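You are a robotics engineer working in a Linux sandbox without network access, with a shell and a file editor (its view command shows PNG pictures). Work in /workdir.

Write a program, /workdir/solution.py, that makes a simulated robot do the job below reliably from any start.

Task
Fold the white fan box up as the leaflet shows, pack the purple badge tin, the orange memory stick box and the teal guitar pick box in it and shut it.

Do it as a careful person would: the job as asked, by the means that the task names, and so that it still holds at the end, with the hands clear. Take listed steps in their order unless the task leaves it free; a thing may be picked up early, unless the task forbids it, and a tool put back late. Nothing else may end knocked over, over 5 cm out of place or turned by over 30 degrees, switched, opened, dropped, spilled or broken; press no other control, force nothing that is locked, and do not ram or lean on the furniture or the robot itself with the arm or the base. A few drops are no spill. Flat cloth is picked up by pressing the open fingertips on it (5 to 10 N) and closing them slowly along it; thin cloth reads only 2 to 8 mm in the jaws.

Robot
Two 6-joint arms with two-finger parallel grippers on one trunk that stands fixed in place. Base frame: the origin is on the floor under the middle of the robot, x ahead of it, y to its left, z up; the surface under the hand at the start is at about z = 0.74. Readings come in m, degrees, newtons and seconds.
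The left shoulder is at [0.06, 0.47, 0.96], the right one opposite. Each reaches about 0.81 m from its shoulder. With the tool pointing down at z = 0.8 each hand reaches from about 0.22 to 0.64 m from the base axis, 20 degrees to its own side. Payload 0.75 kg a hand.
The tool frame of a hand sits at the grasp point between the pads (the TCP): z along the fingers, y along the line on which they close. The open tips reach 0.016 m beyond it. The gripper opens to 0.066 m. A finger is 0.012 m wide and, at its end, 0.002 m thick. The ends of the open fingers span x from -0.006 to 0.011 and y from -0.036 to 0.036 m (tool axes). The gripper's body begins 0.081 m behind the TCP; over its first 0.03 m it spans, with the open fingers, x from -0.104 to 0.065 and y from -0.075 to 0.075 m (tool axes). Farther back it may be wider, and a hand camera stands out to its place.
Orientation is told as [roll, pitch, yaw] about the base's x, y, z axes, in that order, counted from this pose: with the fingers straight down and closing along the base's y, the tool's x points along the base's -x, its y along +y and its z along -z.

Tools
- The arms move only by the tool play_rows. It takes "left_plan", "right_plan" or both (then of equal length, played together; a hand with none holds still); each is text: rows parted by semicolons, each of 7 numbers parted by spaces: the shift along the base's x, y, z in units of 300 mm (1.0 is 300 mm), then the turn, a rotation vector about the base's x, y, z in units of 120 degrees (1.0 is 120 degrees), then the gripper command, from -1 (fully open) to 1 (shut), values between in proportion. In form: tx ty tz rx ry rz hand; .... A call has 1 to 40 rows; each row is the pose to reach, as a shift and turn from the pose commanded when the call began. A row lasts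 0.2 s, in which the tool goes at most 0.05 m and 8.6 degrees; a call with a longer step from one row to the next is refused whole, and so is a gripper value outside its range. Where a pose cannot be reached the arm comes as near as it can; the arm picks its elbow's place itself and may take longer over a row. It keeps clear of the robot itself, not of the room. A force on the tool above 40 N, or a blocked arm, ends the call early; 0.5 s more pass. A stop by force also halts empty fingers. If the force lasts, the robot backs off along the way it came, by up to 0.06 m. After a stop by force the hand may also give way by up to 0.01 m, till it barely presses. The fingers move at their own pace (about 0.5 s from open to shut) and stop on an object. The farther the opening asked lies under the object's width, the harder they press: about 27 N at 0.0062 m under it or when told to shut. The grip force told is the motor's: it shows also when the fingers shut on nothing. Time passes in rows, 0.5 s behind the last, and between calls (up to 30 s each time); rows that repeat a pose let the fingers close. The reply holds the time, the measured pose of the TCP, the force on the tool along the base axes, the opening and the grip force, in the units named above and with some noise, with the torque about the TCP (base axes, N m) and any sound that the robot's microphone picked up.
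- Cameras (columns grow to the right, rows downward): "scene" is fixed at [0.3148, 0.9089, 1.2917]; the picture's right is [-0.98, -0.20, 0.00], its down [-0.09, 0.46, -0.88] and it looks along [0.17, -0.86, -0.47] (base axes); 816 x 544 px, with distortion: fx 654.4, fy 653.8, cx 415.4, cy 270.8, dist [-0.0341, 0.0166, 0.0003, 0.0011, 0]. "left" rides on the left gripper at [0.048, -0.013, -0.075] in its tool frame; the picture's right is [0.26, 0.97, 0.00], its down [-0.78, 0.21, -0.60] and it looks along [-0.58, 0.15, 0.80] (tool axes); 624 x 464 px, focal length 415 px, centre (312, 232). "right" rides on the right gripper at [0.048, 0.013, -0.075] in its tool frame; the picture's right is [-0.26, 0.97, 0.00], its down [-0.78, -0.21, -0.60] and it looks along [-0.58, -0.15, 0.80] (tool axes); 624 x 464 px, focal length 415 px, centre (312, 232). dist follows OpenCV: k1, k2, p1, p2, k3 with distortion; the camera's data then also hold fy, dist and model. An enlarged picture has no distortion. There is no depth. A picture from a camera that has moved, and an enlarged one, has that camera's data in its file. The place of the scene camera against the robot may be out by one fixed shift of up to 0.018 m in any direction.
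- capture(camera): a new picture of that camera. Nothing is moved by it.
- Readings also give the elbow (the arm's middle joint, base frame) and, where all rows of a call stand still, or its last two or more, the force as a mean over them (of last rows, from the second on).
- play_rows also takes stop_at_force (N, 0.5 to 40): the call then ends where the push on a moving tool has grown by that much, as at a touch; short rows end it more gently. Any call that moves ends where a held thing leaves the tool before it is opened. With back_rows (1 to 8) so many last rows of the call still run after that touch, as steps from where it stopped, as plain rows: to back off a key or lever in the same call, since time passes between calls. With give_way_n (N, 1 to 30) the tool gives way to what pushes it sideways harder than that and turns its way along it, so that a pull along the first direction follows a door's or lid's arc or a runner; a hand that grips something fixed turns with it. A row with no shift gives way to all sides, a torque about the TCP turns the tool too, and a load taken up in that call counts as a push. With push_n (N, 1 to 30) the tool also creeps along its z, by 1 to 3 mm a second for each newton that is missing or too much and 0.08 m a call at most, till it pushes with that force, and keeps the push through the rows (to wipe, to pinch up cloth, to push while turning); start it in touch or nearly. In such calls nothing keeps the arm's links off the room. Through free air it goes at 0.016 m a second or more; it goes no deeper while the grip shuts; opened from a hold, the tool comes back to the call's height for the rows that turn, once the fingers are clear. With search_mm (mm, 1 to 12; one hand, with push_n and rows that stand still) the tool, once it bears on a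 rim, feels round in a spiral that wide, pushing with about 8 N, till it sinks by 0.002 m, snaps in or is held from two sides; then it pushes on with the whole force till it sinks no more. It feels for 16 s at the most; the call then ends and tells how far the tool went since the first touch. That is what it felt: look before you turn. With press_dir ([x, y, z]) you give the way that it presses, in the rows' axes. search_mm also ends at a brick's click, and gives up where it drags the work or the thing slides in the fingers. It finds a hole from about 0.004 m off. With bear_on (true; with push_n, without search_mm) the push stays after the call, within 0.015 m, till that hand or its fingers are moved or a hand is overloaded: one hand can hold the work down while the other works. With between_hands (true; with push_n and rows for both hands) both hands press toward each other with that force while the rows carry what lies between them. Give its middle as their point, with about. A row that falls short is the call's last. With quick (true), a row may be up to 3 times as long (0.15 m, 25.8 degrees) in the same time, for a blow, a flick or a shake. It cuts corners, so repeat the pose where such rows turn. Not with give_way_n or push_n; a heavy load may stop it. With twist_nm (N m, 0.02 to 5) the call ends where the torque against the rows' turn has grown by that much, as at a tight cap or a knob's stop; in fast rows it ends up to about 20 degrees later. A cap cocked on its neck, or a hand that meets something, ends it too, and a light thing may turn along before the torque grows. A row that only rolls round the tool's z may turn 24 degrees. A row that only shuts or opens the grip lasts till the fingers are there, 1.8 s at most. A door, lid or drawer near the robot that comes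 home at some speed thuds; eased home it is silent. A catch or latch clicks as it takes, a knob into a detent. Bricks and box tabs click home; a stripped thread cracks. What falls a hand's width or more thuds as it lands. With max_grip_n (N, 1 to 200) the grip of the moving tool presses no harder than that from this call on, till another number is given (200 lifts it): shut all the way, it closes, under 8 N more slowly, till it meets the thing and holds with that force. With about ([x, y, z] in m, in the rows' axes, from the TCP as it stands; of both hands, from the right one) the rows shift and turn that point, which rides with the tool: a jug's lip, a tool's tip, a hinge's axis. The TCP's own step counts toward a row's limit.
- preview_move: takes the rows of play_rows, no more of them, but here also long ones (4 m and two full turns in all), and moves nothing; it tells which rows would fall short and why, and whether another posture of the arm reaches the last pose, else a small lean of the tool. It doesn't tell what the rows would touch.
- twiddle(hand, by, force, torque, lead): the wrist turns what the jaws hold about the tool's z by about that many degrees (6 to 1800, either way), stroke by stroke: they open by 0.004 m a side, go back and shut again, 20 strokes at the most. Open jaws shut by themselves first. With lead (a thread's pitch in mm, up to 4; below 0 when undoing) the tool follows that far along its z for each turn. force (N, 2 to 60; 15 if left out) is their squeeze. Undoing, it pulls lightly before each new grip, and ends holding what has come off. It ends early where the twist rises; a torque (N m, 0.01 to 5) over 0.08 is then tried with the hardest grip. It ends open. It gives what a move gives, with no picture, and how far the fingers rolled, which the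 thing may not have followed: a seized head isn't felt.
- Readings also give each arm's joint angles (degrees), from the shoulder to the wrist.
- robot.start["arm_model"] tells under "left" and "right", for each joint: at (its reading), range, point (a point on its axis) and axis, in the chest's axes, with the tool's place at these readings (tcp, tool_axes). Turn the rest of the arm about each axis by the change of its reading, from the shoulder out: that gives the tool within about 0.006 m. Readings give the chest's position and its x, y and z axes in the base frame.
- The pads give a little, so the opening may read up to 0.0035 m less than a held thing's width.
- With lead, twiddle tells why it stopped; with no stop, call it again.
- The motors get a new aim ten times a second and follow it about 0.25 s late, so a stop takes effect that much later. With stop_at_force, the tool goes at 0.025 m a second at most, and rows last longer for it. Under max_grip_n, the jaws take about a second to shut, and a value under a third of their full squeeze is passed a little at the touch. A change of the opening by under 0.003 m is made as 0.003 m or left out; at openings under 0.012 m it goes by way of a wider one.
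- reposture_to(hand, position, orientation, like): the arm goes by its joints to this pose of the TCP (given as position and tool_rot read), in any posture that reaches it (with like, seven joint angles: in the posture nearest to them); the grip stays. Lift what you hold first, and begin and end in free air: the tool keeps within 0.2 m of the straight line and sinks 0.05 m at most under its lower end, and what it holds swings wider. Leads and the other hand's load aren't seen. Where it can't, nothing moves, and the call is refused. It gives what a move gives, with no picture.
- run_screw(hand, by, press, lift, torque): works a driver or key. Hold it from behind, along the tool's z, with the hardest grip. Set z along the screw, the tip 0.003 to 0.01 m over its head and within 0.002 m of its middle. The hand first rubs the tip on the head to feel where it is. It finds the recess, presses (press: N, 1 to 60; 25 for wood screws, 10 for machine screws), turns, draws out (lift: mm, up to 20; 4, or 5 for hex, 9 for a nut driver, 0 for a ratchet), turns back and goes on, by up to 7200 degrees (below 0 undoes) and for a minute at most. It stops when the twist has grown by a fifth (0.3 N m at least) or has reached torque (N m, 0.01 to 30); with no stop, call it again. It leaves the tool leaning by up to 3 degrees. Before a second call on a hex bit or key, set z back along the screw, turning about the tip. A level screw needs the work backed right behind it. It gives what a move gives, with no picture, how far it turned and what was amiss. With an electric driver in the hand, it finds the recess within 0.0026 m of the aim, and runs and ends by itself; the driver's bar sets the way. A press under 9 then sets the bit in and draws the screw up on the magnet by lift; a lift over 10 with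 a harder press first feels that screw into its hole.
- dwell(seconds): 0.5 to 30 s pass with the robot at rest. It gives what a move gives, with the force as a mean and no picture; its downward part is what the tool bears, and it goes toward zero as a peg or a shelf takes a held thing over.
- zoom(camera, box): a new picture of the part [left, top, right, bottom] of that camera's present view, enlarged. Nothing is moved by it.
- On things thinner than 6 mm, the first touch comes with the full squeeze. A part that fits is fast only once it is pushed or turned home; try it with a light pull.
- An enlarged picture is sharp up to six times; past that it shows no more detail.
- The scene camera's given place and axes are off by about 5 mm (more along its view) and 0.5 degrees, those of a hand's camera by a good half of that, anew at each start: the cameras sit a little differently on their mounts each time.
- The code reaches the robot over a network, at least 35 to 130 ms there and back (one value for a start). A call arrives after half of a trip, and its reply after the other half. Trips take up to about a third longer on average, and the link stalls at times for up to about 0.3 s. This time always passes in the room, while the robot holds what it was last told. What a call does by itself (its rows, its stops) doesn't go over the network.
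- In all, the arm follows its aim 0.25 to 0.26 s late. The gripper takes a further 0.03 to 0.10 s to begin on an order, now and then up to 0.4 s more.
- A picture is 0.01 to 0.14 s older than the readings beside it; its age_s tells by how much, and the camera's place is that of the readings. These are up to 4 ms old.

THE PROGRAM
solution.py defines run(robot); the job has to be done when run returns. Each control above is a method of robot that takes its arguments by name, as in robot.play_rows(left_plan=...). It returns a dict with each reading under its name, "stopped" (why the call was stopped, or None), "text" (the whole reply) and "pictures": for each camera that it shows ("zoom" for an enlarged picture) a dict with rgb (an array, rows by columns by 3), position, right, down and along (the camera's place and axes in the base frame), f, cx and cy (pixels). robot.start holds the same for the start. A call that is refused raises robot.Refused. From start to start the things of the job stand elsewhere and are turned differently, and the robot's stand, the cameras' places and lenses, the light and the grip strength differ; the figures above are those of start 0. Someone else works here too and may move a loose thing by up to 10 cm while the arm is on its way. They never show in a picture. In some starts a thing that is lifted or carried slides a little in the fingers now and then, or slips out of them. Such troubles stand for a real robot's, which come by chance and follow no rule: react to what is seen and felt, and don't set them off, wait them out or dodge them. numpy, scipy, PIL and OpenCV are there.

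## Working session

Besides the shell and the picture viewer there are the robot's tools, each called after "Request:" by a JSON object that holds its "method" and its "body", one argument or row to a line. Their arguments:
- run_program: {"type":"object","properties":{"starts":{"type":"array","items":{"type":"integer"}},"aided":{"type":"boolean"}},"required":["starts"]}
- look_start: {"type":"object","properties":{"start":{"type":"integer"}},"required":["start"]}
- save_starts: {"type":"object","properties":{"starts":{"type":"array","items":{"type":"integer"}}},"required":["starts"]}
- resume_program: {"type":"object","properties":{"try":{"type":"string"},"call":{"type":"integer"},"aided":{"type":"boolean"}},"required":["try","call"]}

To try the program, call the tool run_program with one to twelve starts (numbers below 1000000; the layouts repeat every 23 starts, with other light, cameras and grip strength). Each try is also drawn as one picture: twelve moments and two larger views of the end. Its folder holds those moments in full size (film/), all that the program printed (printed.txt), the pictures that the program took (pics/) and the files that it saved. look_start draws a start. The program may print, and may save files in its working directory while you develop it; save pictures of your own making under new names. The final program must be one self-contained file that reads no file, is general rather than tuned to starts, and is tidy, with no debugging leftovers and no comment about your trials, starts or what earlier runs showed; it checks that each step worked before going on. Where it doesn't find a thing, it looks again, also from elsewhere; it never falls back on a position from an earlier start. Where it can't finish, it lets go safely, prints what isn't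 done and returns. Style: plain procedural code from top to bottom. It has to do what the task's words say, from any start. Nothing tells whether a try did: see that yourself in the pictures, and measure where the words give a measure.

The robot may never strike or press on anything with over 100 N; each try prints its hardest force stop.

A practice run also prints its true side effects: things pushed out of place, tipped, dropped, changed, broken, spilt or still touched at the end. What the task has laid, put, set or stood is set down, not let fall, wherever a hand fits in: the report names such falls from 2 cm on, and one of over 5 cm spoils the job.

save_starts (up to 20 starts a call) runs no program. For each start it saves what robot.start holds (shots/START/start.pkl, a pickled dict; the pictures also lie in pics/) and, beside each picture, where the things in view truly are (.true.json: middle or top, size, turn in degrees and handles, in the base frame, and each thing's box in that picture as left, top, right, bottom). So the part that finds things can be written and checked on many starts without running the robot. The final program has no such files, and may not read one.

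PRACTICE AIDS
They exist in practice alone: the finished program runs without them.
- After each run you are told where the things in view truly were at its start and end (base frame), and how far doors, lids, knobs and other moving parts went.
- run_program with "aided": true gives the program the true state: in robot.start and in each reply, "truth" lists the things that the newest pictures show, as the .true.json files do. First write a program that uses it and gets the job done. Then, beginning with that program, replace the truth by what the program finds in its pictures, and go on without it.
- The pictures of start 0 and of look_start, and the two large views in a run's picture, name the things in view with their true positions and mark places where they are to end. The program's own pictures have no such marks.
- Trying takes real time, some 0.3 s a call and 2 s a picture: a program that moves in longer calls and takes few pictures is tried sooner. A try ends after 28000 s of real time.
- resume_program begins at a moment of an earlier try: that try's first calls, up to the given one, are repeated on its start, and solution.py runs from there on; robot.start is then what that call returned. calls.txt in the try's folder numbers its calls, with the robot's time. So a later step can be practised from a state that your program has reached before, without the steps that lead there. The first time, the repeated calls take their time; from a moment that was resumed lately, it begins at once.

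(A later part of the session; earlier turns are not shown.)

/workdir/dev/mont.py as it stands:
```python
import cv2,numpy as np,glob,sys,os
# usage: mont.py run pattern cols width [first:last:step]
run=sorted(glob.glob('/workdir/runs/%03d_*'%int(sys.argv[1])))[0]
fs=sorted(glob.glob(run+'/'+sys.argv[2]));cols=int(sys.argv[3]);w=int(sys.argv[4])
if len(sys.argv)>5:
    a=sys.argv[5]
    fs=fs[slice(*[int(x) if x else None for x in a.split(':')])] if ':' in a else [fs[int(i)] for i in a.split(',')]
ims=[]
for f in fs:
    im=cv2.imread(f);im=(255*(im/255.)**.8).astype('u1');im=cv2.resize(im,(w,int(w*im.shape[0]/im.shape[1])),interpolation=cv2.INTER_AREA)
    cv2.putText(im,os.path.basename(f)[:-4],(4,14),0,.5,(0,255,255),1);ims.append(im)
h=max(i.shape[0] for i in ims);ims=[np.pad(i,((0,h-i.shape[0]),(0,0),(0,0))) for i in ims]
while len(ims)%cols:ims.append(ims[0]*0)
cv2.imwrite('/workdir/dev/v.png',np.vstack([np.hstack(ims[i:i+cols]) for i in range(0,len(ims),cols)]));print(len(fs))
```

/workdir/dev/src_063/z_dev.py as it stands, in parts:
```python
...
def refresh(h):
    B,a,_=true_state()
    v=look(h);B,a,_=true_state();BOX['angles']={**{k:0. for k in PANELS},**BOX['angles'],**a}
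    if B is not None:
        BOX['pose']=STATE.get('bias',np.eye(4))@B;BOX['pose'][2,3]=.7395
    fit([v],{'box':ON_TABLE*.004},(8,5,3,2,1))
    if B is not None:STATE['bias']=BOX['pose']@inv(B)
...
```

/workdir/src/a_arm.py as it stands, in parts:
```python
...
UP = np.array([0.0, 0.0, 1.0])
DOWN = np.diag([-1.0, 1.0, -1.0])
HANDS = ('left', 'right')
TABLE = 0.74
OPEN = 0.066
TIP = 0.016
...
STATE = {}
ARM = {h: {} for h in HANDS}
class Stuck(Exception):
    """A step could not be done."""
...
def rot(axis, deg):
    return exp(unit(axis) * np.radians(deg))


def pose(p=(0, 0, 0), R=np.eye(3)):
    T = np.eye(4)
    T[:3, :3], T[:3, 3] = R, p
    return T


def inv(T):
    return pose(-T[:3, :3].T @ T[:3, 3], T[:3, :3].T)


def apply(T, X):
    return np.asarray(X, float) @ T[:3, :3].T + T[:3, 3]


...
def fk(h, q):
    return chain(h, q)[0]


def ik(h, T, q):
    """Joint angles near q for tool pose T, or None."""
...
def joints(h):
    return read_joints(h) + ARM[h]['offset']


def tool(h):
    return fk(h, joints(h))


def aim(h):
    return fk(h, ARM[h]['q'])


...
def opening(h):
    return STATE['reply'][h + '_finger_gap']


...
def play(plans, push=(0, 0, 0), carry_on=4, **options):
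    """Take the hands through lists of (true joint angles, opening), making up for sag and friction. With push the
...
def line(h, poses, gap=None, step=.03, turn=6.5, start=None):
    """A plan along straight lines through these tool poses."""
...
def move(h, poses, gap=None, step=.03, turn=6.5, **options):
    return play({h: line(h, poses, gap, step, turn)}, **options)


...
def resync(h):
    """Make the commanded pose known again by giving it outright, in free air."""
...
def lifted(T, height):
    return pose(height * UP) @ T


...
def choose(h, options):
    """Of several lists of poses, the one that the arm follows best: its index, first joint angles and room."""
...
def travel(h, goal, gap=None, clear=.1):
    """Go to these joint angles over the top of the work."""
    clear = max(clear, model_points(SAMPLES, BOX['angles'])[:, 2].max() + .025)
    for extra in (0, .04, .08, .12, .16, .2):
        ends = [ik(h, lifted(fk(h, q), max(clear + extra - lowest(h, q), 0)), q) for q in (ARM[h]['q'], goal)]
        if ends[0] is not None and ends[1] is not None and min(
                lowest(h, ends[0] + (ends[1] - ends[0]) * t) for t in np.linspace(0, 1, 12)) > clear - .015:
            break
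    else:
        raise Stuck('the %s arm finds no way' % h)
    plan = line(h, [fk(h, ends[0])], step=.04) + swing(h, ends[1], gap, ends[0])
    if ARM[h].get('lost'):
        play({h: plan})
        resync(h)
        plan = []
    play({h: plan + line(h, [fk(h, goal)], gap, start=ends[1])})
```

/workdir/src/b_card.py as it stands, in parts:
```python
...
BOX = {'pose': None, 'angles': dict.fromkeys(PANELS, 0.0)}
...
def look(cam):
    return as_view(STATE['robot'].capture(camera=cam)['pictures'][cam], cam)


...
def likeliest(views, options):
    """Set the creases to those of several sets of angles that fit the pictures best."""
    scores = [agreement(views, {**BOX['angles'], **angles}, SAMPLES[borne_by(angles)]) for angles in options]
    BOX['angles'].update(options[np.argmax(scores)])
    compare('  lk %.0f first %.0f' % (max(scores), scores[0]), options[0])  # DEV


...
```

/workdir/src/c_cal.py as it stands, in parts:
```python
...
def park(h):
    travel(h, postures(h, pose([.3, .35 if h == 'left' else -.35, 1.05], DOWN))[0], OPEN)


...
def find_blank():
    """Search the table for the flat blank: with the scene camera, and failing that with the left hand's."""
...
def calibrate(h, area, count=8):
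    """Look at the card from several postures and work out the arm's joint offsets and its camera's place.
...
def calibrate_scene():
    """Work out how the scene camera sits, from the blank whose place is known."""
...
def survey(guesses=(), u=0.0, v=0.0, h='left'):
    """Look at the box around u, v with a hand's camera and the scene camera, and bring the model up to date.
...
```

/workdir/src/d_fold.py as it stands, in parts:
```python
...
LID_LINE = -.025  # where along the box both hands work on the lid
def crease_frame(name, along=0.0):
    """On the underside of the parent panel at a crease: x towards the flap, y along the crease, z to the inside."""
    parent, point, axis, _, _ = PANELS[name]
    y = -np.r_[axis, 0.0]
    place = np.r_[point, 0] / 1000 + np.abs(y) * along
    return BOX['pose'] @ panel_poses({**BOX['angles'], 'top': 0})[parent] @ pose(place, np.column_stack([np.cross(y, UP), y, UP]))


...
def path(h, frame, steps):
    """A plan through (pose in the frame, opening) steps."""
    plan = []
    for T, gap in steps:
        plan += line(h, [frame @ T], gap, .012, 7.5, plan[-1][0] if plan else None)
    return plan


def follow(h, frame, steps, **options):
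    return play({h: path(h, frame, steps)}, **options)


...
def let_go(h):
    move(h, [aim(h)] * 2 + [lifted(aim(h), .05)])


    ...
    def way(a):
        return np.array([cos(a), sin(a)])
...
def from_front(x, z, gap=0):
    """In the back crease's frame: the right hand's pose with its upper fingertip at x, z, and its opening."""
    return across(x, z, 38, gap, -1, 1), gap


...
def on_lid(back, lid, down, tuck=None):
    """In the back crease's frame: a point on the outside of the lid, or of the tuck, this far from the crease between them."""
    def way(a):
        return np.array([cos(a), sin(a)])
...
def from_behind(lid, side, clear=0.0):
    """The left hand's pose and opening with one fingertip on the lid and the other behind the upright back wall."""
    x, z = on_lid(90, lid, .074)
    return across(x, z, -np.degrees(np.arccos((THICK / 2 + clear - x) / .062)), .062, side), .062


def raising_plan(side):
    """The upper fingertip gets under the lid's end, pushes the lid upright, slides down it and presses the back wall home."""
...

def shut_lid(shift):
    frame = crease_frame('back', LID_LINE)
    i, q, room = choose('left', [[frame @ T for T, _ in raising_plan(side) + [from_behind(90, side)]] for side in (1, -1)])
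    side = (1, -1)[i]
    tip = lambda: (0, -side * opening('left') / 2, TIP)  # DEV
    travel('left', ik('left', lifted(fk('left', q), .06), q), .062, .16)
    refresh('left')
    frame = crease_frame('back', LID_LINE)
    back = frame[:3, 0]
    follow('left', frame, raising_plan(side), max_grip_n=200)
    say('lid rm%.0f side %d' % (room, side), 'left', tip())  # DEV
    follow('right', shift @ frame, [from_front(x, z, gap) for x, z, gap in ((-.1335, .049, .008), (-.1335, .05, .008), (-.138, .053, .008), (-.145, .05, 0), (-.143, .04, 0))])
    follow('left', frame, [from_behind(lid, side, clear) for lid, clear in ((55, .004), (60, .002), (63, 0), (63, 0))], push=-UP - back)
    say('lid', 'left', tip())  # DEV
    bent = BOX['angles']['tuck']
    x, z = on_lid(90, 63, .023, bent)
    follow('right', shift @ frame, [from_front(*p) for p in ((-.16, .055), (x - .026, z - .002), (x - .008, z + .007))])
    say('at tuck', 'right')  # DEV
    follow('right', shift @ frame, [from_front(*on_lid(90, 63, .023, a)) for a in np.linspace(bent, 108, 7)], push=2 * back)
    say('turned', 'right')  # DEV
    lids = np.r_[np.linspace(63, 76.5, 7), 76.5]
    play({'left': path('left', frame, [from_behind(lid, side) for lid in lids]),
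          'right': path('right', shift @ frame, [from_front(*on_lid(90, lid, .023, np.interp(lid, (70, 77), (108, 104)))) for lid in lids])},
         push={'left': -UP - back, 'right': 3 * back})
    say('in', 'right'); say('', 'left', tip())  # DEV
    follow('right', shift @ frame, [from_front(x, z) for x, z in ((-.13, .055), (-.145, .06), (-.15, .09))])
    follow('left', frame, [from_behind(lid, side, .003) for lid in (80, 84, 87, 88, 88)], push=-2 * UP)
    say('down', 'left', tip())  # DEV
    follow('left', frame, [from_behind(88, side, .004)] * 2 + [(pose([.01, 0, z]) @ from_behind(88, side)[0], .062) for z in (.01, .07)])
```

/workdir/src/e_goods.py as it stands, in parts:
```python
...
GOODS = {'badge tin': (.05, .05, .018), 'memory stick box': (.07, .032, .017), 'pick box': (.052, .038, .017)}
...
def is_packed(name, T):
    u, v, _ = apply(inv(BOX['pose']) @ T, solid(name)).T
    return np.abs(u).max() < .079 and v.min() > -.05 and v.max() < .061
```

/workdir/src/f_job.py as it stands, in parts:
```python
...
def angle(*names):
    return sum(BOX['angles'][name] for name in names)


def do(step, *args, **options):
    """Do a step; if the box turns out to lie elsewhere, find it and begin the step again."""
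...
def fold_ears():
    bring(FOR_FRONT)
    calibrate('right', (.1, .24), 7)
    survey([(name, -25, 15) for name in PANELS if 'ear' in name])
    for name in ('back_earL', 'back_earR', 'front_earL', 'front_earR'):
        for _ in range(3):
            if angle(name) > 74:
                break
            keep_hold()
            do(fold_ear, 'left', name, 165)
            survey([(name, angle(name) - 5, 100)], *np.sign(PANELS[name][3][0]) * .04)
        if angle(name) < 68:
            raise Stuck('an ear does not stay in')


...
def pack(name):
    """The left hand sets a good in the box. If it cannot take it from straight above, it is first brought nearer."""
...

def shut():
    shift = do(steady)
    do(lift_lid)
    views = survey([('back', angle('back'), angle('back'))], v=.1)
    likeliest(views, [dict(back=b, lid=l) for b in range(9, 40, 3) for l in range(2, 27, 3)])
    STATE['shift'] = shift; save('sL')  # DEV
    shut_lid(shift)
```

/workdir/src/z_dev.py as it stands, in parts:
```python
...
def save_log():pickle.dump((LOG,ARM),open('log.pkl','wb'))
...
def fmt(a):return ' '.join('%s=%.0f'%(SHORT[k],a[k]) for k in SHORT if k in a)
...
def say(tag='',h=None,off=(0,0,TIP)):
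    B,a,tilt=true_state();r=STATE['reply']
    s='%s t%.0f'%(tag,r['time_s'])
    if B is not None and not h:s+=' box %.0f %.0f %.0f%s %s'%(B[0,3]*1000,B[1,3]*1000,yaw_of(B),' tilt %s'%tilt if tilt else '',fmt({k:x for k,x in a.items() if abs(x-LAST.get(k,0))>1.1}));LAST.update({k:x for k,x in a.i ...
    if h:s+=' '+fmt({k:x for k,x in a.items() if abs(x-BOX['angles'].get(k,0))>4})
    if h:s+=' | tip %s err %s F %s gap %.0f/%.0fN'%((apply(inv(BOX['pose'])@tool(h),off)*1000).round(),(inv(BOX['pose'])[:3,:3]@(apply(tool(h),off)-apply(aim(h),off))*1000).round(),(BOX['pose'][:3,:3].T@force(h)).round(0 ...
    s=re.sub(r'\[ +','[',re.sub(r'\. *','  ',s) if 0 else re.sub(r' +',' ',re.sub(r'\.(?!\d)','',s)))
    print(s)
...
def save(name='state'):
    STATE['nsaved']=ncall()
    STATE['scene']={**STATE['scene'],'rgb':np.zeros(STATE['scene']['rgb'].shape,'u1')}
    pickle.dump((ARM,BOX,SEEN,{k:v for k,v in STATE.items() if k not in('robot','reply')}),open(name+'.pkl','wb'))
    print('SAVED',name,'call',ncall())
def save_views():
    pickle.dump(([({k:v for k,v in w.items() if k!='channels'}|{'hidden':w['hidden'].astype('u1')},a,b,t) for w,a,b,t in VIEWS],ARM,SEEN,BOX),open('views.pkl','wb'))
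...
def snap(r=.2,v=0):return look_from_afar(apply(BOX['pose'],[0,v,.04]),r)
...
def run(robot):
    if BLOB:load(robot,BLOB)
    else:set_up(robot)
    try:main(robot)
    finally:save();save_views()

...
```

View /workdir/runs/084_start0/film.png

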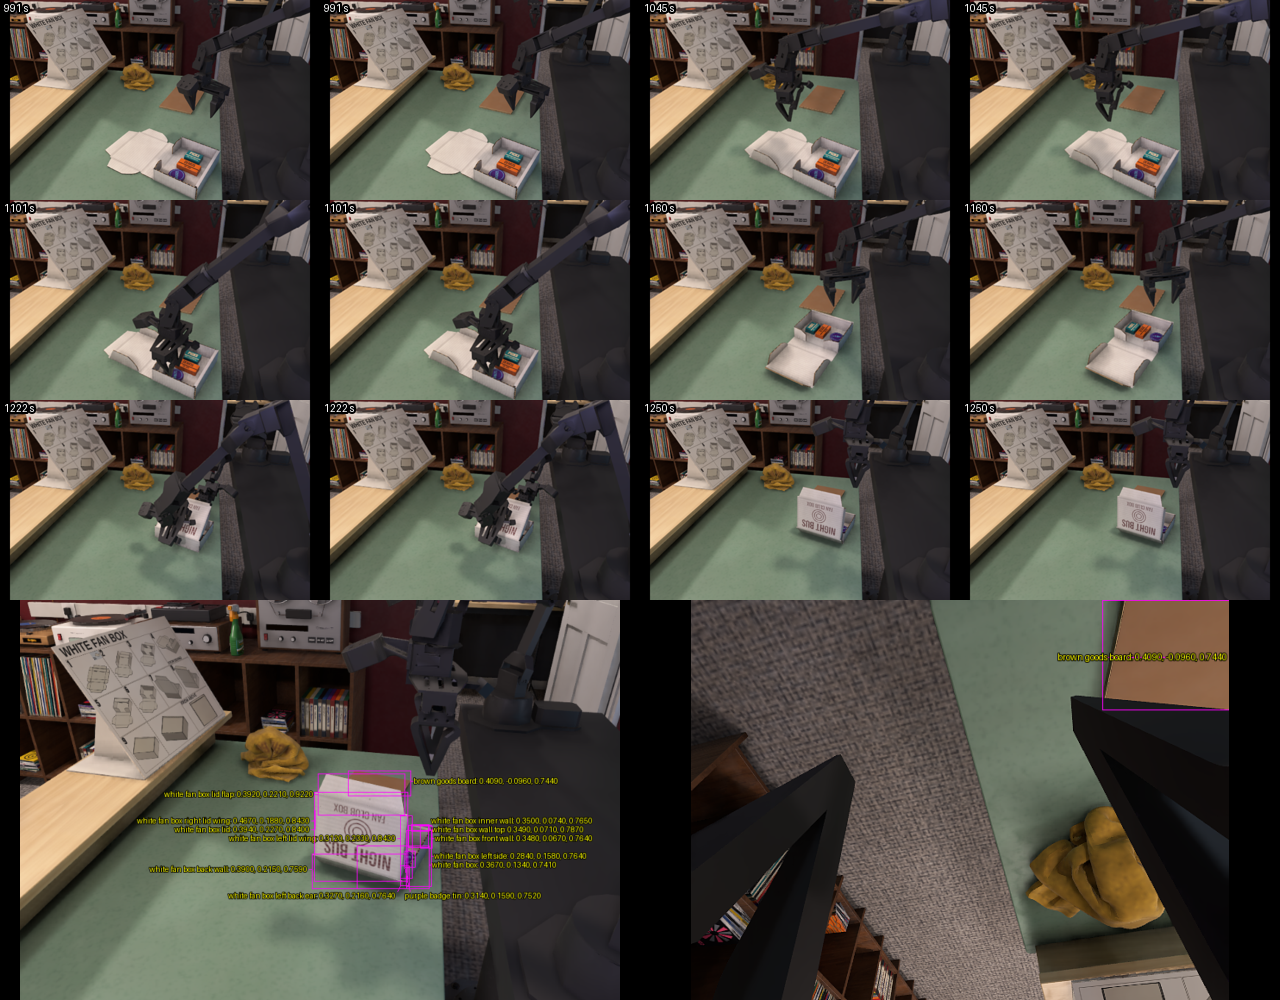

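```bash
cd /workdir; python3 - <<'E'
s=open('src/d_fold.py').read()
a=s.index('def shut_lid')
s=s[:a]+'''def insist(h, push):
    """Press harder, until the hand is as low as it is meant to be. Returns the push that this takes."""
    for _ in range(4):
        high = tool(h)[2, 3] - aim(h)[2, 3]
        if high < .0012 or push[2] < -12:
            break
        push = push - 600 * min(high, .005) * UP
        move(h, [aim(h)] * 3, push=push)
    return push


def shut_lid(shift):
    frame = crease_frame('back', LID_LINE)
    i, q, room = choose('left', [[frame @ T for T, _ in raising_plan(side) + [from_behind(90, side)]] for side in (1, -1)])
    side = (1, -1)[i]
    tip = lambda: (0, -side * opening('left') / 2, TIP)  # DEV
    travel('left', ik('left', lifted(fk('left', q), .06), q), .062, .16)
    refresh('left')
    frame = crease_frame('back', LID_LINE)
    back, front_frame = frame[:3, 0], shift @ frame
    follow('left', frame, raising_plan(side), max_grip_n=200)
    say('lid rm%.0f side %d' % (room, side), 'left', tip())  # DEV
    follow('right', front_frame, [from_front(*p) for p in ((-.1335, .049, .016), (-.1335, .051, .016), (-.136, .056, .016), (-.147, .056, .016),
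                                                           (-.147, .048, 0), (-.143, .038, 0))])
    say('off', 'right')  # DEV
    push = -2 * UP - back
    follow('left', frame, [from_behind(lid, side, clear) for lid, clear in ((55, .004), (60, .002), (63, 0), (63, 0))], push=push)
    push = insist('left', push)
    say('lid %.1f' % push[2], 'left', tip())  # DEV
    bent = BOX['angles']['tuck']
    x, z = on_lid(90, 63, .023, bent)
    follow('right', front_frame, [from_front(-.16, .055, .05)] * 2)
    look('right'); snap(.15)  # DEV
    follow('right', front_frame, [from_front(*p) for p in ((-.16, .055), (-.16, .055), (x - .026, z - .002), (x - .008, z + .007))])
    say('at tuck', 'right')  # DEV
    follow('right', front_frame, [from_front(*on_lid(90, 63, .023, a)) for a in np.linspace(bent, 108, 7)], push=2 * back)
    say('turned', 'right')  # DEV
    snap(.15)  # DEV
    lids = np.r_[np.linspace(63, 79, 8), 79]
    tips = [on_lid(90, lid, np.interp(lid, (75, 79), (.023, .016)), np.interp(lid, (70, 79), (108, 102))) for lid in lids]
    play({'left': path('left', frame, [from_behind(lid, side) for lid in lids]), 'right': path('right', front_frame, [from_front(*p) for p in tips])},
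         push={'left': push, 'right': 3 * back})
    say('in', 'right'); say('', 'left', tip())  # DEV
    push = insist('left', push)
    say('in %.1f' % push[2], 'left', tip())  # DEV
    snap(.15)  # DEV
    follow('right', front_frame, [from_front(*p) for p in ((-.13, .056), (-.147, .06), (-.16, .06, .05), (-.16, .06, .05))])
    look('right')  # DEV
    say('out', 'left', tip())  # DEV
    follow('left', frame, [from_behind(lid, side, .003) for lid in (82, 85, 88, 89, 89)], push=push)
    push = insist('left', push)
    say('down %.1f' % push[2], 'left', tip())  # DEV
    look('right')  # DEV
    follow('left', frame, [from_behind(89, side, .004)] * 2 + [(pose([.01, 0, z]) @ from_behind(89, side)[0], .062) for z in (.01, .07)])
'''
open('src/d_fold.py','w').write(s)
s=open('src/z_dev.py').read()
s=s.replace("""    if h:s+=' '+fmt({k:x for k,x in a.items() if abs(x-BOX['angles'].get(k,0))>4})
""","""    if h:s+=' '+fmt({k:x for k,x in a.items() if abs(x-BOX['angles'].get(k,0))>4 and (k in('back','lid','tuck') or BOX['angles']['tuck']<5)})
    if h and B is not None:s+=' @%s'%(apply(inv(BOX['pose']),B[:3,3])[:2]*1000).round()
""")
open('src/z_dev.py','w').write(s)
E
cat > dev/m2.py <<'E'
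def main(robot):
    shut_lid(STATE['shift']);say('shut')
    let_go('right');park('right');park('left');snap(.15);say('end')
E
python3 dev/build.py dev/m2.py 'runs/084_*/sL.pkl'
```

```text
(no output)
```

Request:
{"method": "resume_program", "body": {
  "try": "runs/084_start0",
  "call": 787,
  "aided": true
}}

```text
start 0: the program ran to its end; ended at 1256 s after 30 calls; force stops 1, the hardest at 40 N; side effects: none; picture: runs/085_start0/film.png
truly, at the start (base frame, m): white fan box middle [0.459, 0.238, 0.741], turned -75.0 degrees; purple badge tin middle [0.434, -0.022, 0.758], turned -180.0 degrees; white fan box inside top [0.46, 0.238, 0.743], turned -75.0 degrees; orange memory stick box middle [0.399, -0.094, 0.757], turned 161.0 degrees; teal guitar pick box middle [0.397, -0.174, 0.757], turned 177.0 degrees; brown goods board middle [0.408, -0.096, 0.744], turned 168.0 degrees; white fan box inner wall middle [0.32, 0.201, 0.741], turned to 0.0 degrees (shut 90.0, open 0.0); white fan box wall top middle [0.345, 0.208, 0.741], turned to -0.0 degrees (shut 90.0, open 0.0); white fan box right front ear middle [0.395, 0.108, 0.741], turned to -0.0 degrees (shut 90.0, open 0.0); white fan box front wall middle [0.37, 0.214, 0.741], turned to -0.0 degrees (shut 90.0, open 0.0); white fan box right side middle [0.486, 0.132, 0.741], turned to 0.0 degrees (shut 90.0, open 0.0); white fan box left front ear middle [0.34, 0.319, 0.741], turned to -0.0 degrees (shut 90.0, open 0.0); white fan box left side middle [0.431, 0.343, 0.741], turned to 0.0 degrees (shut 90.0, open 0.0); white fan box right back ear middle [0.574, 0.156, 0.741], turned to 0.0 degrees (shut 90.0, open 0.0); white fan box back wall middle [0.547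, 0.261, 0.741], turned to -0.0 degrees (shut 90.0, open 0.0); white fan box left back ear middle [0.519, 0.366, 0.741], turned to 0.0 degrees (shut 90.0, open 0.0)
truly, at the end (base frame, m): white fan box middle [0.376, 0.174, 0.741], turned -19.0 degrees; white fan box left lid wing middle [0.302, 0.203, 0.785], turned to 98.0 degrees (shut 90.0, open 0.0); white fan box left back ear middle [0.34, 0.256, 0.764], turned to 89.2 degrees (shut 90.0, open 0.0); white fan box lid middle [0.379, 0.183, 0.801], turned to 81.2 degrees (shut 90.0, open 0.0); white fan box left side middle [0.294, 0.203, 0.764], turned to 89.1 degrees (shut 90.0, open 0.0); white fan box back wall middle [0.399, 0.24, 0.764], turned to 85.9 degrees (shut 90.0, open 0.0); white fan box lid flap middle [0.357, 0.121, 0.797], turned to 91.6 degrees (shut 90.0, open 0.0); white fan box wall top middle [0.354, 0.111, 0.787], turned to 82.3 degrees (shut 90.0, open 0.0); white fan box left front ear middle [0.299, 0.131, 0.764], turned to 89.6 degrees (shut 90.0, open 0.0); white fan box right lid wing middle [0.453, 0.15, 0.785], turned to 93.6 degrees (shut 90.0, open 0.0); white fan box inner wall middle [0.355, 0.115, 0.765], turned to 96.7 degrees (shut 90.0, open 0.0); white fan box front wall middle [0.353, 0.108, 0.764], turned to 89.4 degrees (shut 90.0, open 0.0); white fan box right side middle [0.458, 0.145, 0.764], turned to 88.9 degrees (shut 90.0, open 0.0); brown goods board middle [0.409, -0.096, 0.744], turned 168.0 degrees
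truly, parts that move: white fan box inner wall turns from 90 (shut) to 0 (open) degrees: 0 at the start, 0 to 96.7 on the way, 96.7 at the end; white fan box wall top turns from 90 (shut) to 0 (open) degrees: -0 at the start, -0 to 82.5 on the way, 82.3 at the end; white fan box right front ear turns from 90 (shut) to 0 (open) degrees: -0 at the start, -0 to 90.1 on the way, 89.6 at the end; white fan box front wall turns from 90 (shut) to 0 (open) degrees: -0 at the start, -0 to 90.6 on the way, 89.4 at the end; white fan box right side turns from 90 (shut) to 0 (open) degrees: 0 at the start, 0 to 89 on the way, 88.9 at the end; white fan box left front ear turns from 90 (shut) to 0 (open) degrees: -0 at the start, -0 to 89.6 on the way, 89.6 at the end; white fan box left side turns from 90 (shut) to 0 (open) degrees: 0 at the start, 0 to 90.4 on the way, 89.1 at the end; white fan box right back ear turns from 90 (shut) to 0 (open) degrees: 0 at the start, 0 to 90.1 on the way, 89.2 at the end
r0.77/0 lid rm19 side 1 t1219 B=91 Lid=47 @[-8 -7] | tip [-23 36 80] err [-0 7 -3] F [5 4 -4] gap 61/0N
off t1221 B=91 Lid=47 @[-9 -8] | tip [-35 -75 47] err [0 3 9] F [-2 -15 14] gap 0/4N
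lid -2.0 t1222 B=91 Lid=60 @[-8 -8] | tip [-23 26 72] err [-1 5 -1] F [1 2 4] gap 62/0N
at tuck t1227 B=90 Lid=60 @[-9 -13] | tip [-36 -79 93] err [-0 -2 -6] F [-1 -9 2] gap 0/1N
turned t1229 B=86 Lid=67 tk=118 @[-9 -13] | tip [-36 -55 80] err [-1 -0 -3] F [-0 -15 2] gap 0/0N
in t1232 B=88 Lid=78 tk=119 @[-9 -13] | tip [-35 -62 53] err [-0 1 -2] F [1 4 -5] gap 0/0N
 t1232 B=88 Lid=78 tk=119 @[-9 -13] | tip [-24 18 59] err [-1 2 1] F [-4 4 10] gap 62/1N
in -2.0 t1232 B=88 Lid=78 tk=119 @[-9 -13] | tip [-24 18 59] err [-1 2 1] F [-4 4 10] gap 62/1N
out t1234 B=87 Lid=80 tk=93 @[-8 -13] | tip [-23 19 58] err [-0 3 -0] F [-3 2 4] gap 62/0N
ENDED stopped in row 3 (left hand): the force on the tool passed its limit a
down -14.0 t1241 B=90 Lid=77 tk=97 @[-6 -14] | tip [-21 14 58] err [0 0 0] F [-3 0 5] gap 62/1N
shut t1243 box 376 174 -19 sL=89 feL=90 beL=89 beR=89 F=89 T=82 I=97 B=86 Lid=81 wL=98 tk=92
end t1256 box 376 174 -19 wR=94
SAVED state call 817
```

```bash
cd /workdir; python3 dev/mont.py 85 'pics/*[tm].png' 3 520 -8:
```

```text
8
```

View /workdir/dev/v.png

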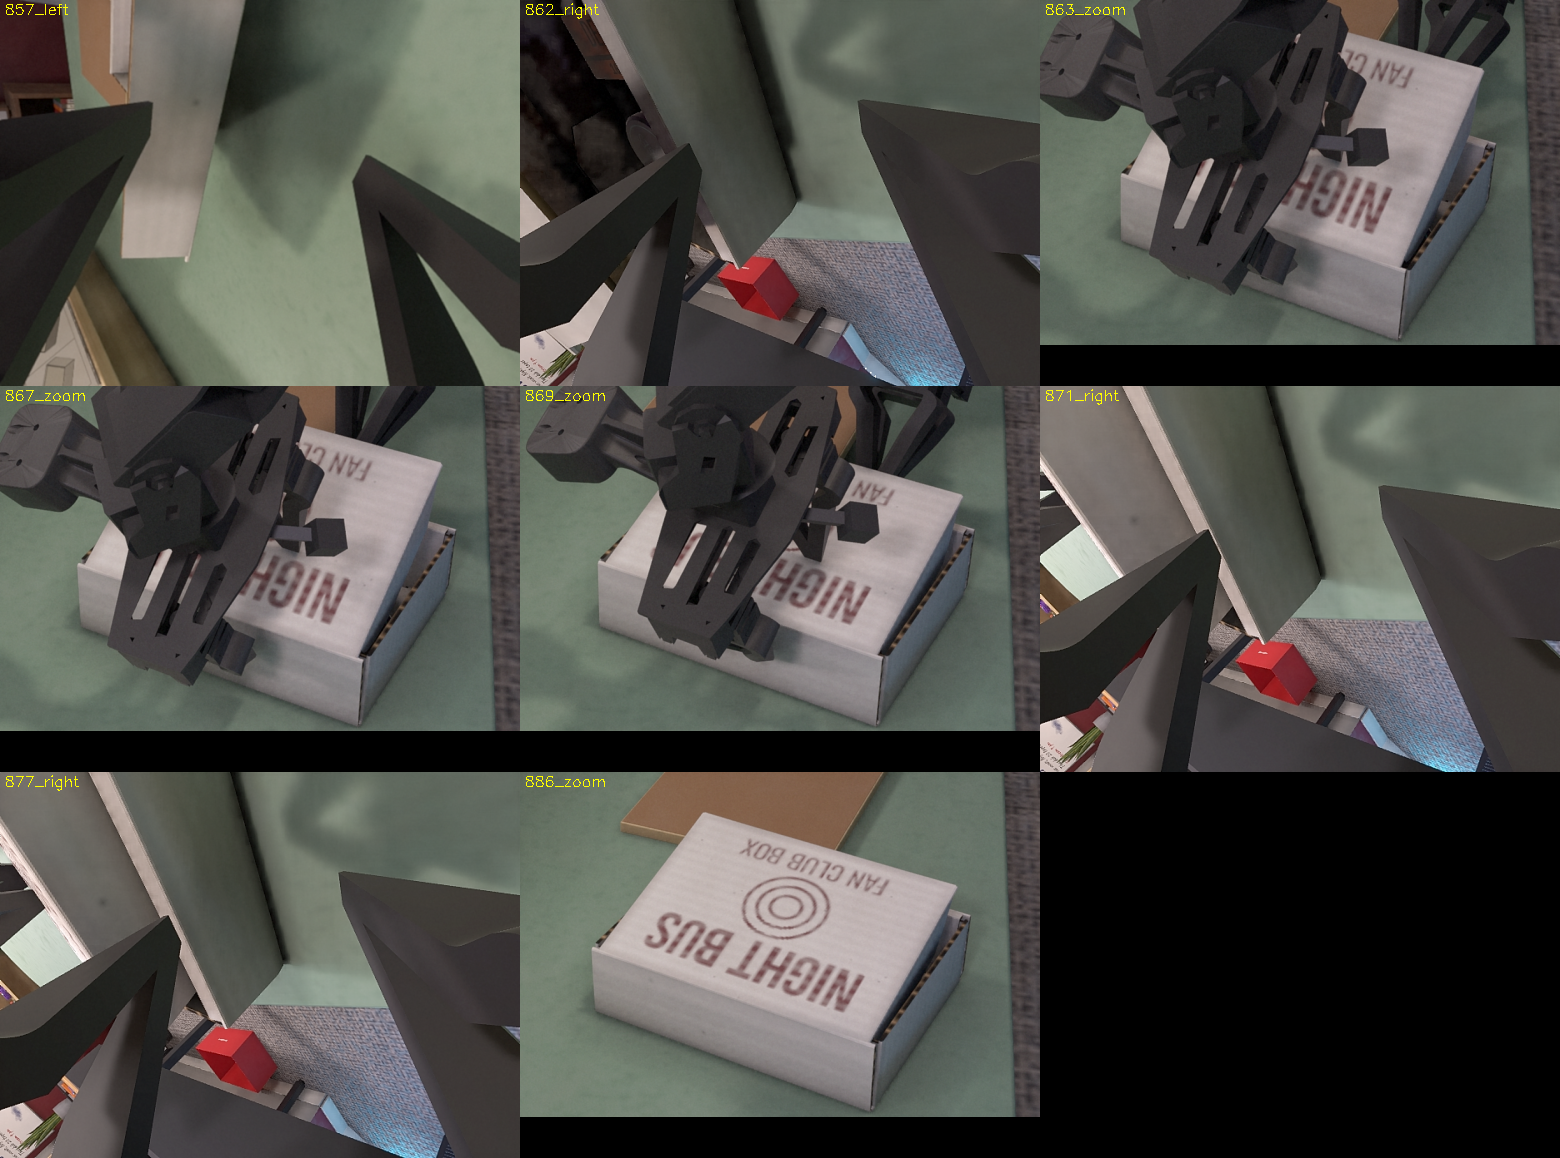

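```bash
cd /workdir; python3 - <<'E'
s=open('src/e_goods.py').read()
import re
s=re.sub(r"SLOTS = .*\n","SLOTS = {'badge tin': (-.027, -.012, 90, range(0, 360, 30)), 'memory stick box': (0, .039, 0, (0, 180)),\n         'pick box': (.032, -.012, 90, (0, 180))}\n",s)
s=s.replace("np.abs(u).max() < .079 and v.min() > -.05 and v.max() < .061","np.abs(u).max() < .068 and v.min() > -.047 and v.max() < .063")
open('src/e_goods.py','w').write(s)

s=open('src/d_fold.py').read()
a=s.index('def shut_lid')
s=s[:a]+'''def shut_lid(shift):
    """The left hand folds the lid over and backs the rear wall; the right turns the tuck in and guides it behind the front wall."""
    frame = crease_frame('back', LID_LINE)
    back, front_frame = frame[:3, 0], shift @ frame
    i, q, room = choose('left', [[frame @ T for T, _ in raising_plan(side) + [from_behind(90, side)]] for side in (1, -1)])
    side = (1, -1)[i]
    tip = lambda: (0, -side * opening('left') / 2, TIP)  # DEV
    travel('left', ik('left', lifted(fk('left', q), .06), q), .062, .16)
    follow('left', frame, raising_plan(side), max_grip_n=200)
    say('lid rm%.0f side %d' % (room, side), 'left', tip())  # DEV
    follow('right', front_frame, [from_front(*p) for p in (
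        (-.1335, .05, .016), (-.1335, .053, .016), (-.136, .06, .016), (-.156, .058, .016), (-.156, .04, 0), (-.145, .036, 0))])
    say('off', 'right')  # DEV
    push = -2 * UP - back
    follow('left', frame, [from_behind(lid, side, clear) for lid, clear in ((55, .004), (60, .002), (63, 0), (63, 0))], push=push)
    push = insist('left', push)
    say('lid %.1f' % push[2], 'left', tip())  # DEV
    bent = BOX['angles']['tuck']
    x, z = on_lid(90, 63, .023, bent)
    follow('right', front_frame, [from_front(*p) for p in ((-.162, .045), (x - .03, z), (x - .01, z + .01))])
    say('at tuck', 'right')  # DEV
    follow('right', front_frame, [from_front(*on_lid(90, 63, .023, a)) for a in np.linspace(bent, 108, 7)], push=2 * back)
    say('turned', 'right')  # DEV
    lids = np.r_[np.linspace(63, 79, 8), 79]
    tips = [on_lid(90, lid, np.interp(lid, (75, 79), (.023, .016)), np.interp(lid, (70, 79), (108, 102))) for lid in lids]
    play({'left': path('left', frame, [from_behind(lid, side) for lid in lids]),
          'right': path('right', front_frame, [from_front(*p) for p in tips])}, push={'left': push, 'right': 3 * back})
    push = insist('left', push)
    say('in', 'right'); say('%.1f' % push[2], 'left', tip())  # DEV
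    follow('right', front_frame, [from_front(*p) for p in ((-.13, .057), (-.147, .063), (-.16, .1))])
    say('out', 'left', tip())  # DEV
    follow('left', frame, [from_behind(lid, side, .003) for lid in (82, 85, 87, 87)], push=-2 * UP, stop_at_force=18)
    say('down', 'left', tip())  # DEV
    follow('left', frame, [(pose([x, 0, z]) @ from_behind(87, side)[0], .062) for x, z in ((.003, .004), (.01, .015), (.01, .08))])
    BOX['angles'].update(back=89, lid=87, tuck=92)


def press_lid():
    """Press the lid home near its front edge. Returns how high over the table the fingertips came to rest."""
    def at(z, spin):
        return BOX['pose'] @ pose([0, -.04, z + TIP], rot(UP, spin) @ DOWN)
    spins = (0, 180)
    i, q, _ = choose('left', [[at(.1, spin), at(.047, spin)] for spin in spins])
    travel('left', q, .05)
    move('left', [at(z, spins[i]) for z in (.07, .05, .048, .048)], step=.006, push=-5 * UP, stop_at_force=22)
    height = apply(tool('left'), TIP * UP)[2] - TABLE
    say('pressed', 'left')  # DEV
    let_go('left')
    return height
'''
open('src/d_fold.py','w').write(s)

s=open('src/f_job.py').read()
a=s.index('def shut(')
s=s[:a]+'''def raise_lid():
    do(lift_lid)
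    views = survey([('back', angle('back'), angle('back'))], v=.1)
    likeliest(views, [dict(back=b, lid=l) for b in range(9, 40, 3) for l in range(2, 27, 3)])


def is_shut():
    """Look at the lid: it lies on the box, or it has sprung up again."""
    park('right')
    lying = [dict(back=b, lid=l, tuck=180 - l) for b in (89, 85) for l in range(90, 74, -3)]
    sprung = [dict(back=b, lid=l, tuck=t) for b in range(41, 60, 3) for l in range(32, 51, 3) for t in (15, 40, 65)]
    likeliest(survey([('back', 89, 89)]), lying + sprung)
    return angle('back', 'lid') > 150


def shut():
    for _ in range(3):
        shift = do(steady)
        if angle('back', 'lid') < 10:
            raise_lid()
        STATE['shift'] = shift; save('sL')  # DEV
        shut_lid(shift)
        if is_shut():
            press_lid()
            if is_shut() and angle('back', 'lid') > 173:
                return
            break
    raise Stuck('the lid is not shut')


def get_ready():
    for h in HANDS:
        resync(h)
        park(h)
    for _ in range(3):
        find_blank()
        with suppress(Moved):
            calibrate('left', (-.08, .12))
            park('left')
            calibrate_scene()
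            return
    raise Stuck('the box is not seen clearly')


def pack_goods():
    for name in GOODS:
        pack(name)


def stand_clear():
    """Let go of everything and take both hands out of the way."""
    for h in HANDS:
        with suppress(Stuck, STATE['robot'].Refused):
            move(h, [aim(h)] * 3, min(opening(h) + .012, OPEN))
            move(h, [lifted(aim(h), .05)])
        with suppress(Stuck, STATE['robot'].Refused):
            park(h)


STEPS = [get_ready, raise_sides, fold_ears, crease_front, fold_front, pack_goods, fold_wings, fold_tuck, shut]


def job(robot, first=0):
    for i, step in enumerate(STEPS):
        if i < first:  # DEV
            continue  # DEV
        try:
            step()
            say('== ' + step.__name__); save('t%d' % (i + 1))  # DEV
        except (Stuck, Moved, robot.Refused) as why:
            print('Stopped: %s. Not done: %s.' % (why, ', '.join(s.__name__.replace('_', ' ') for s in STEPS[i:])))
            import traceback; traceback.print_exc(); save('tX')  # DEV
            break
    else:
        print('The box is folded, packed and shut.')
    stand_clear()
'''
s=s.replace("    calibrate('right', (.1, .24), 7)\n","    do(calibrate, 'right', (.1, .24), 7)\n")
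open('src/f_job.py','w').write(s)
s=open('src/a_arm.py').read()
s=s.replace("""    play({h: plan + line(h, [fk(h, goal)], gap, start=ends[1])})
""","""    play({h: plan + line(h, [fk(h, goal)], gap, start=ends[1])})
    LOG.append((h, ARM[h]['q'], joints(h), ARM[h]['way']))  # DEV
""")
open('src/a_arm.py','w').write(s)
s=open('src/z_dev.py').read()
s=s.replace("finally:save();save_views()","finally:save();save_views();save_log()")
open('src/z_dev.py','w').write(s)
E
cat > dev/m2.py <<'E'
def main(robot):
    job(robot,5)
E
cat > dev/m1.py <<'E'
def main(robot):
    job(robot)
E
python3 dev/build.py dev/m2.py 'runs/082_*/s4.pkl'
```

```text
(no output)
```

Request:
{"method": "resume_program", "body": {
  "try": "runs/082_start0",
  "call": 512,
  "aided": true
}}

```text
start 0: the program ran to its end; ended at 1244 s after 276 calls; force stops 0; side effects: none; picture: runs/086_start0/film.png
truly, at the start (base frame, m): white fan box middle [0.459, 0.238, 0.741], turned -75.0 degrees; purple badge tin middle [0.434, -0.022, 0.758], turned -180.0 degrees; white fan box inside top [0.46, 0.238, 0.743], turned -75.0 degrees; orange memory stick box middle [0.399, -0.094, 0.757], turned 161.0 degrees; teal guitar pick box middle [0.397, -0.174, 0.757], turned 177.0 degrees; brown goods board middle [0.408, -0.096, 0.744], turned 168.0 degrees; white fan box inner wall middle [0.32, 0.201, 0.741], turned to 0.0 degrees (shut 90.0, open 0.0); white fan box wall top middle [0.345, 0.208, 0.741], turned to -0.0 degrees (shut 90.0, open 0.0); white fan box right front ear middle [0.395, 0.108, 0.741], turned to -0.0 degrees (shut 90.0, open 0.0); white fan box front wall middle [0.37, 0.214, 0.741], turned to -0.0 degrees (shut 90.0, open 0.0); white fan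 box right side middle [0.486, 0.132, 0.741], turned to 0.0 degrees (shut 90.0, open 0.0); white fan box left front ear middle [0.34, 0.319, 0.741], turned to -0.0 degrees (shut 90.0, open 0.0); white fan box left side middle [0.431, 0.343, 0.741], turned to 0.0 degrees (shut 90.0, open 0.0); white fan box right back ear middle [0.574, 0.156, 0.741], turned to 0.0 degrees (shut 90.0, open 0.0); white fan box back wall middle [0.547, 0.261, 0.741], turned to -0.0 degrees (shut 90.0, open 0.0); white fan box left back ear middle [0.519, 0.366, 0.741], turned to 0.0 degrees (shut 90.0, open 0.0)
truly, at the end (base frame, m): white fan box middle [0.376, 0.171, 0.741], turned -18.0 degrees; white fan box left back ear middle [0.338, 0.253, 0.764], turned to 89.3 degrees (shut 90.0, open 0.0); white fan box left lid wing middle [0.298, 0.201, 0.77], turned to 87.7 degrees (shut 90.0, open 0.0); white fan box left side middle [0.293, 0.198, 0.764], turned to 89.1 degrees (shut 90.0, open 0.0); white fan box back wall middle [0.397, 0.238, 0.764], turned to 87.2 degrees (shut 90.0, open 0.0); white fan box lid middle [0.378, 0.178, 0.787], turned to 92.3 degrees (shut 90.0, open 0.0); white fan box wall top middle [0.355, 0.109, 0.787], turned to 82.3 degrees (shut 90.0, open 0.0); white fan box lid flap middle [0.358, 0.116, 0.77], turned to 87.2 degrees (shut 90.0, open 0.0); white fan box inner wall middle [0.356, 0.112, 0.765], turned to 96.7 degrees (shut 90.0, open 0.0); white fan box right lid wing middle [0.454, 0.15, 0.77], turned to 93.6 degrees (shut 90.0, open 0.0); white fan box front wall middle [0.354, 0.105, 0.764], turned to 89.4 degrees (shut 90.0, open 0.0); white fan box right side middle [0.458, 0.145, 0.764], turned to 89.1 degrees (shut 90.0, open 0.0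); brown goods board middle [0.409, -0.096, 0.744], turned 168.0 degrees
truly, parts that move: white fan box inner wall turns from 90 (shut) to 0 (open) degrees: 0 at the start, 0 to 119 on the way, 96.7 at the end; white fan box wall top turns from 90 (shut) to 0 (open) degrees: -0 at the start, -0 to 85.1 on the way, 82.3 at the end; white fan box right front ear turns from 90 (shut) to 0 (open) degrees: -0 at the start, -0 to 90 on the way, 89.6 at the end; white fan box front wall turns from 90 (shut) to 0 (open) degrees: -0 at the start, -0 to 90.6 on the way, 89.4 at the end; white fan box right side turns from 90 (shut) to 0 (open) degrees: 0 at the start, 0 to 89.1 on the way, 89.1 at the end; white fan box left front ear turns from 90 (shut) to 0 (open) degrees: -0 at the start, -0 to 89.6 on the way, 89.6 at the end; white fan box left side turns from 90 (shut) to 0 (open) degrees: 0 at the start, 0 to 90.1 on the way, 89.1 at the end; white fan box right back ear turns from 90 (shut) to 0 (open) degrees: 0 at the start, 0 to 90.1 on the way, 89.4 at the end
8/0N
  sv 0.79 0.79 []  |pe 7 7 0.8 TRUE T=82(87) I=96(93)
brought t1100 box 375 182 -19 
r0.87/1 r0.85/0 tk 0>54 rm25 an22 (58/8) t1112 T=82 tk=52 @[-6 -5] | tip [1 223 3] err [-2 3 0] F [-10 4 30] gap 52/8N
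  sv 0.83 0.85 [75.] tk=23 |pe 6 7 0.9 TRUE T=82(87) I=96(93)
r0.92/1 r0.84/0 tk 23>85 rm25 an29 (61/8) t1130 tk=92 @[-5 -7] | tip [2 214 4] err [-1 -1 -1] F [-8 3 23] gap 41/0N
  sv 0.82 0.82 [81.] tk=41 |pe 6 6 0.8 TRUE tk=45(41) T=82(87) I=96(93)
r0.82/1 r0.73/1 tk 41>104 rm25 an32 (48/2) t1146 tk=130 @[-6 -6] | tip [-1 207 3] err [-4 -6 -1] F [-12 1 26] gap 29/0N
  sv 0.83 0.85 [117.] tk=68 |pe 7 7 0.7 TRUE T=82(87) I=96(93)
== fold_tuck t1152 box 376 179 -19 tk=68
SAVED t8 call 747
r0.72/7 steady rm14 t1163 @[-8 -9] | tip [-35 -74 43] err [-1 -3 -4] F [1 11 2] gap 11/10N
r0.55/1 lifted rm22 gap 39 t1172 B=65 Lid=15 @[-5 -11] | tip [43 92 180] err [0 7 2] F [-6 6 3] gap 2/27N
  sv 0.78 0.50 [-17.] B=23 |pe 7 5 1.4 TRUE T=82(87) I=96(93) Lid=4(15)
  lk 220 first -52 B=24 Lid=5 |pe 7 5 1.4 TRUE T=82(87) I=96(93)
SAVED sL call 761
lid rm19 side 1 t1192 B=91 Lid=47 @[-7 -6] | tip [-21 36 81] err [1 7 -2] F [6 3 -4] gap 62/0N
off t1195 B=91 Lid=46 @[-6 -9] | tip [-33 -75 47] err [2 4 11] F [-2 -16 13] gap 0/9N
lid -2.0 t1196 B=91 Lid=63 @[-6 -8] | tip [-22 25 69] err [0 3 -3] F [0 2 4] gap 62/0N
at tuck t1198 B=91 Lid=63 @[-6 -9] | tip [-36 -80 97] err [-2 -3 -4] F [-0 -10 0] gap 0/8N
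turned t1201 B=86 Lid=70 tk=111 @[-6 -8] | tip [-34 -55 79] err [0 -1 -3] F [-1 -15 1] gap 0/8N
in t1203 B=87 Lid=82 tk=112 @[-6 -8] | tip [-33 -59 54] err [1 1 -1] F [1 4 -4] gap 0/8N
-2.0 t1203 B=87 Lid=82 tk=112 @[-6 -8] | tip [-21 19 58] err [2 3 -0] F [-1 3 7] gap 62/0N
out t1205 B=87 Lid=83 tk=92 @[-5 -9] | tip [-21 17 58] err [1 1 -1] F [-2 2 2] gap 62/0N
down t1207 B=87 Lid=92 tk=87 @[-5 -9] | tip [-21 15 49] err [1 0 -2] F [-3 1 5] gap 62/0N
  sv 0.83 0.74 [52.] B=89 |pe 9 8 0.8 TRUE Lid=92(88) beL=89(83) T=82(87) tk=87(92) I=97(93) beR=89(83)
  lk 84 first 84 B=89 Lid=87 tk=93 |pe 9 8 0.8 TRUE Lid=92(87) beL=89(83) T=82(87) tk=87(93) I=97(93) beR=89(83)
pressed t1228 Lid=92 tk=87 @[-8 -7] | tip [-3 -39 49] err [-3 1 1] F [-7 6 19] gap 49/0N
  sv 0.75 0.70 [56.] B=88 |pe 10 8 1.0 TRUE Lid=92(89) T=82(88) tk=87(93) I=97(93) beL=89(83)
  lk 85 first 85 B=89 Lid=87 tk=93 |pe 10 8 1.0 TRUE Lid=92(87) T=82(88) tk=87(93) I=97(93) beL=89(83)
== shut t1232 box 376 171 -18 beL=89 B=87 Lid=92 tk=87
SAVED t9 call 782
The box is folded, packed and shut.
SAVED state call 788
```

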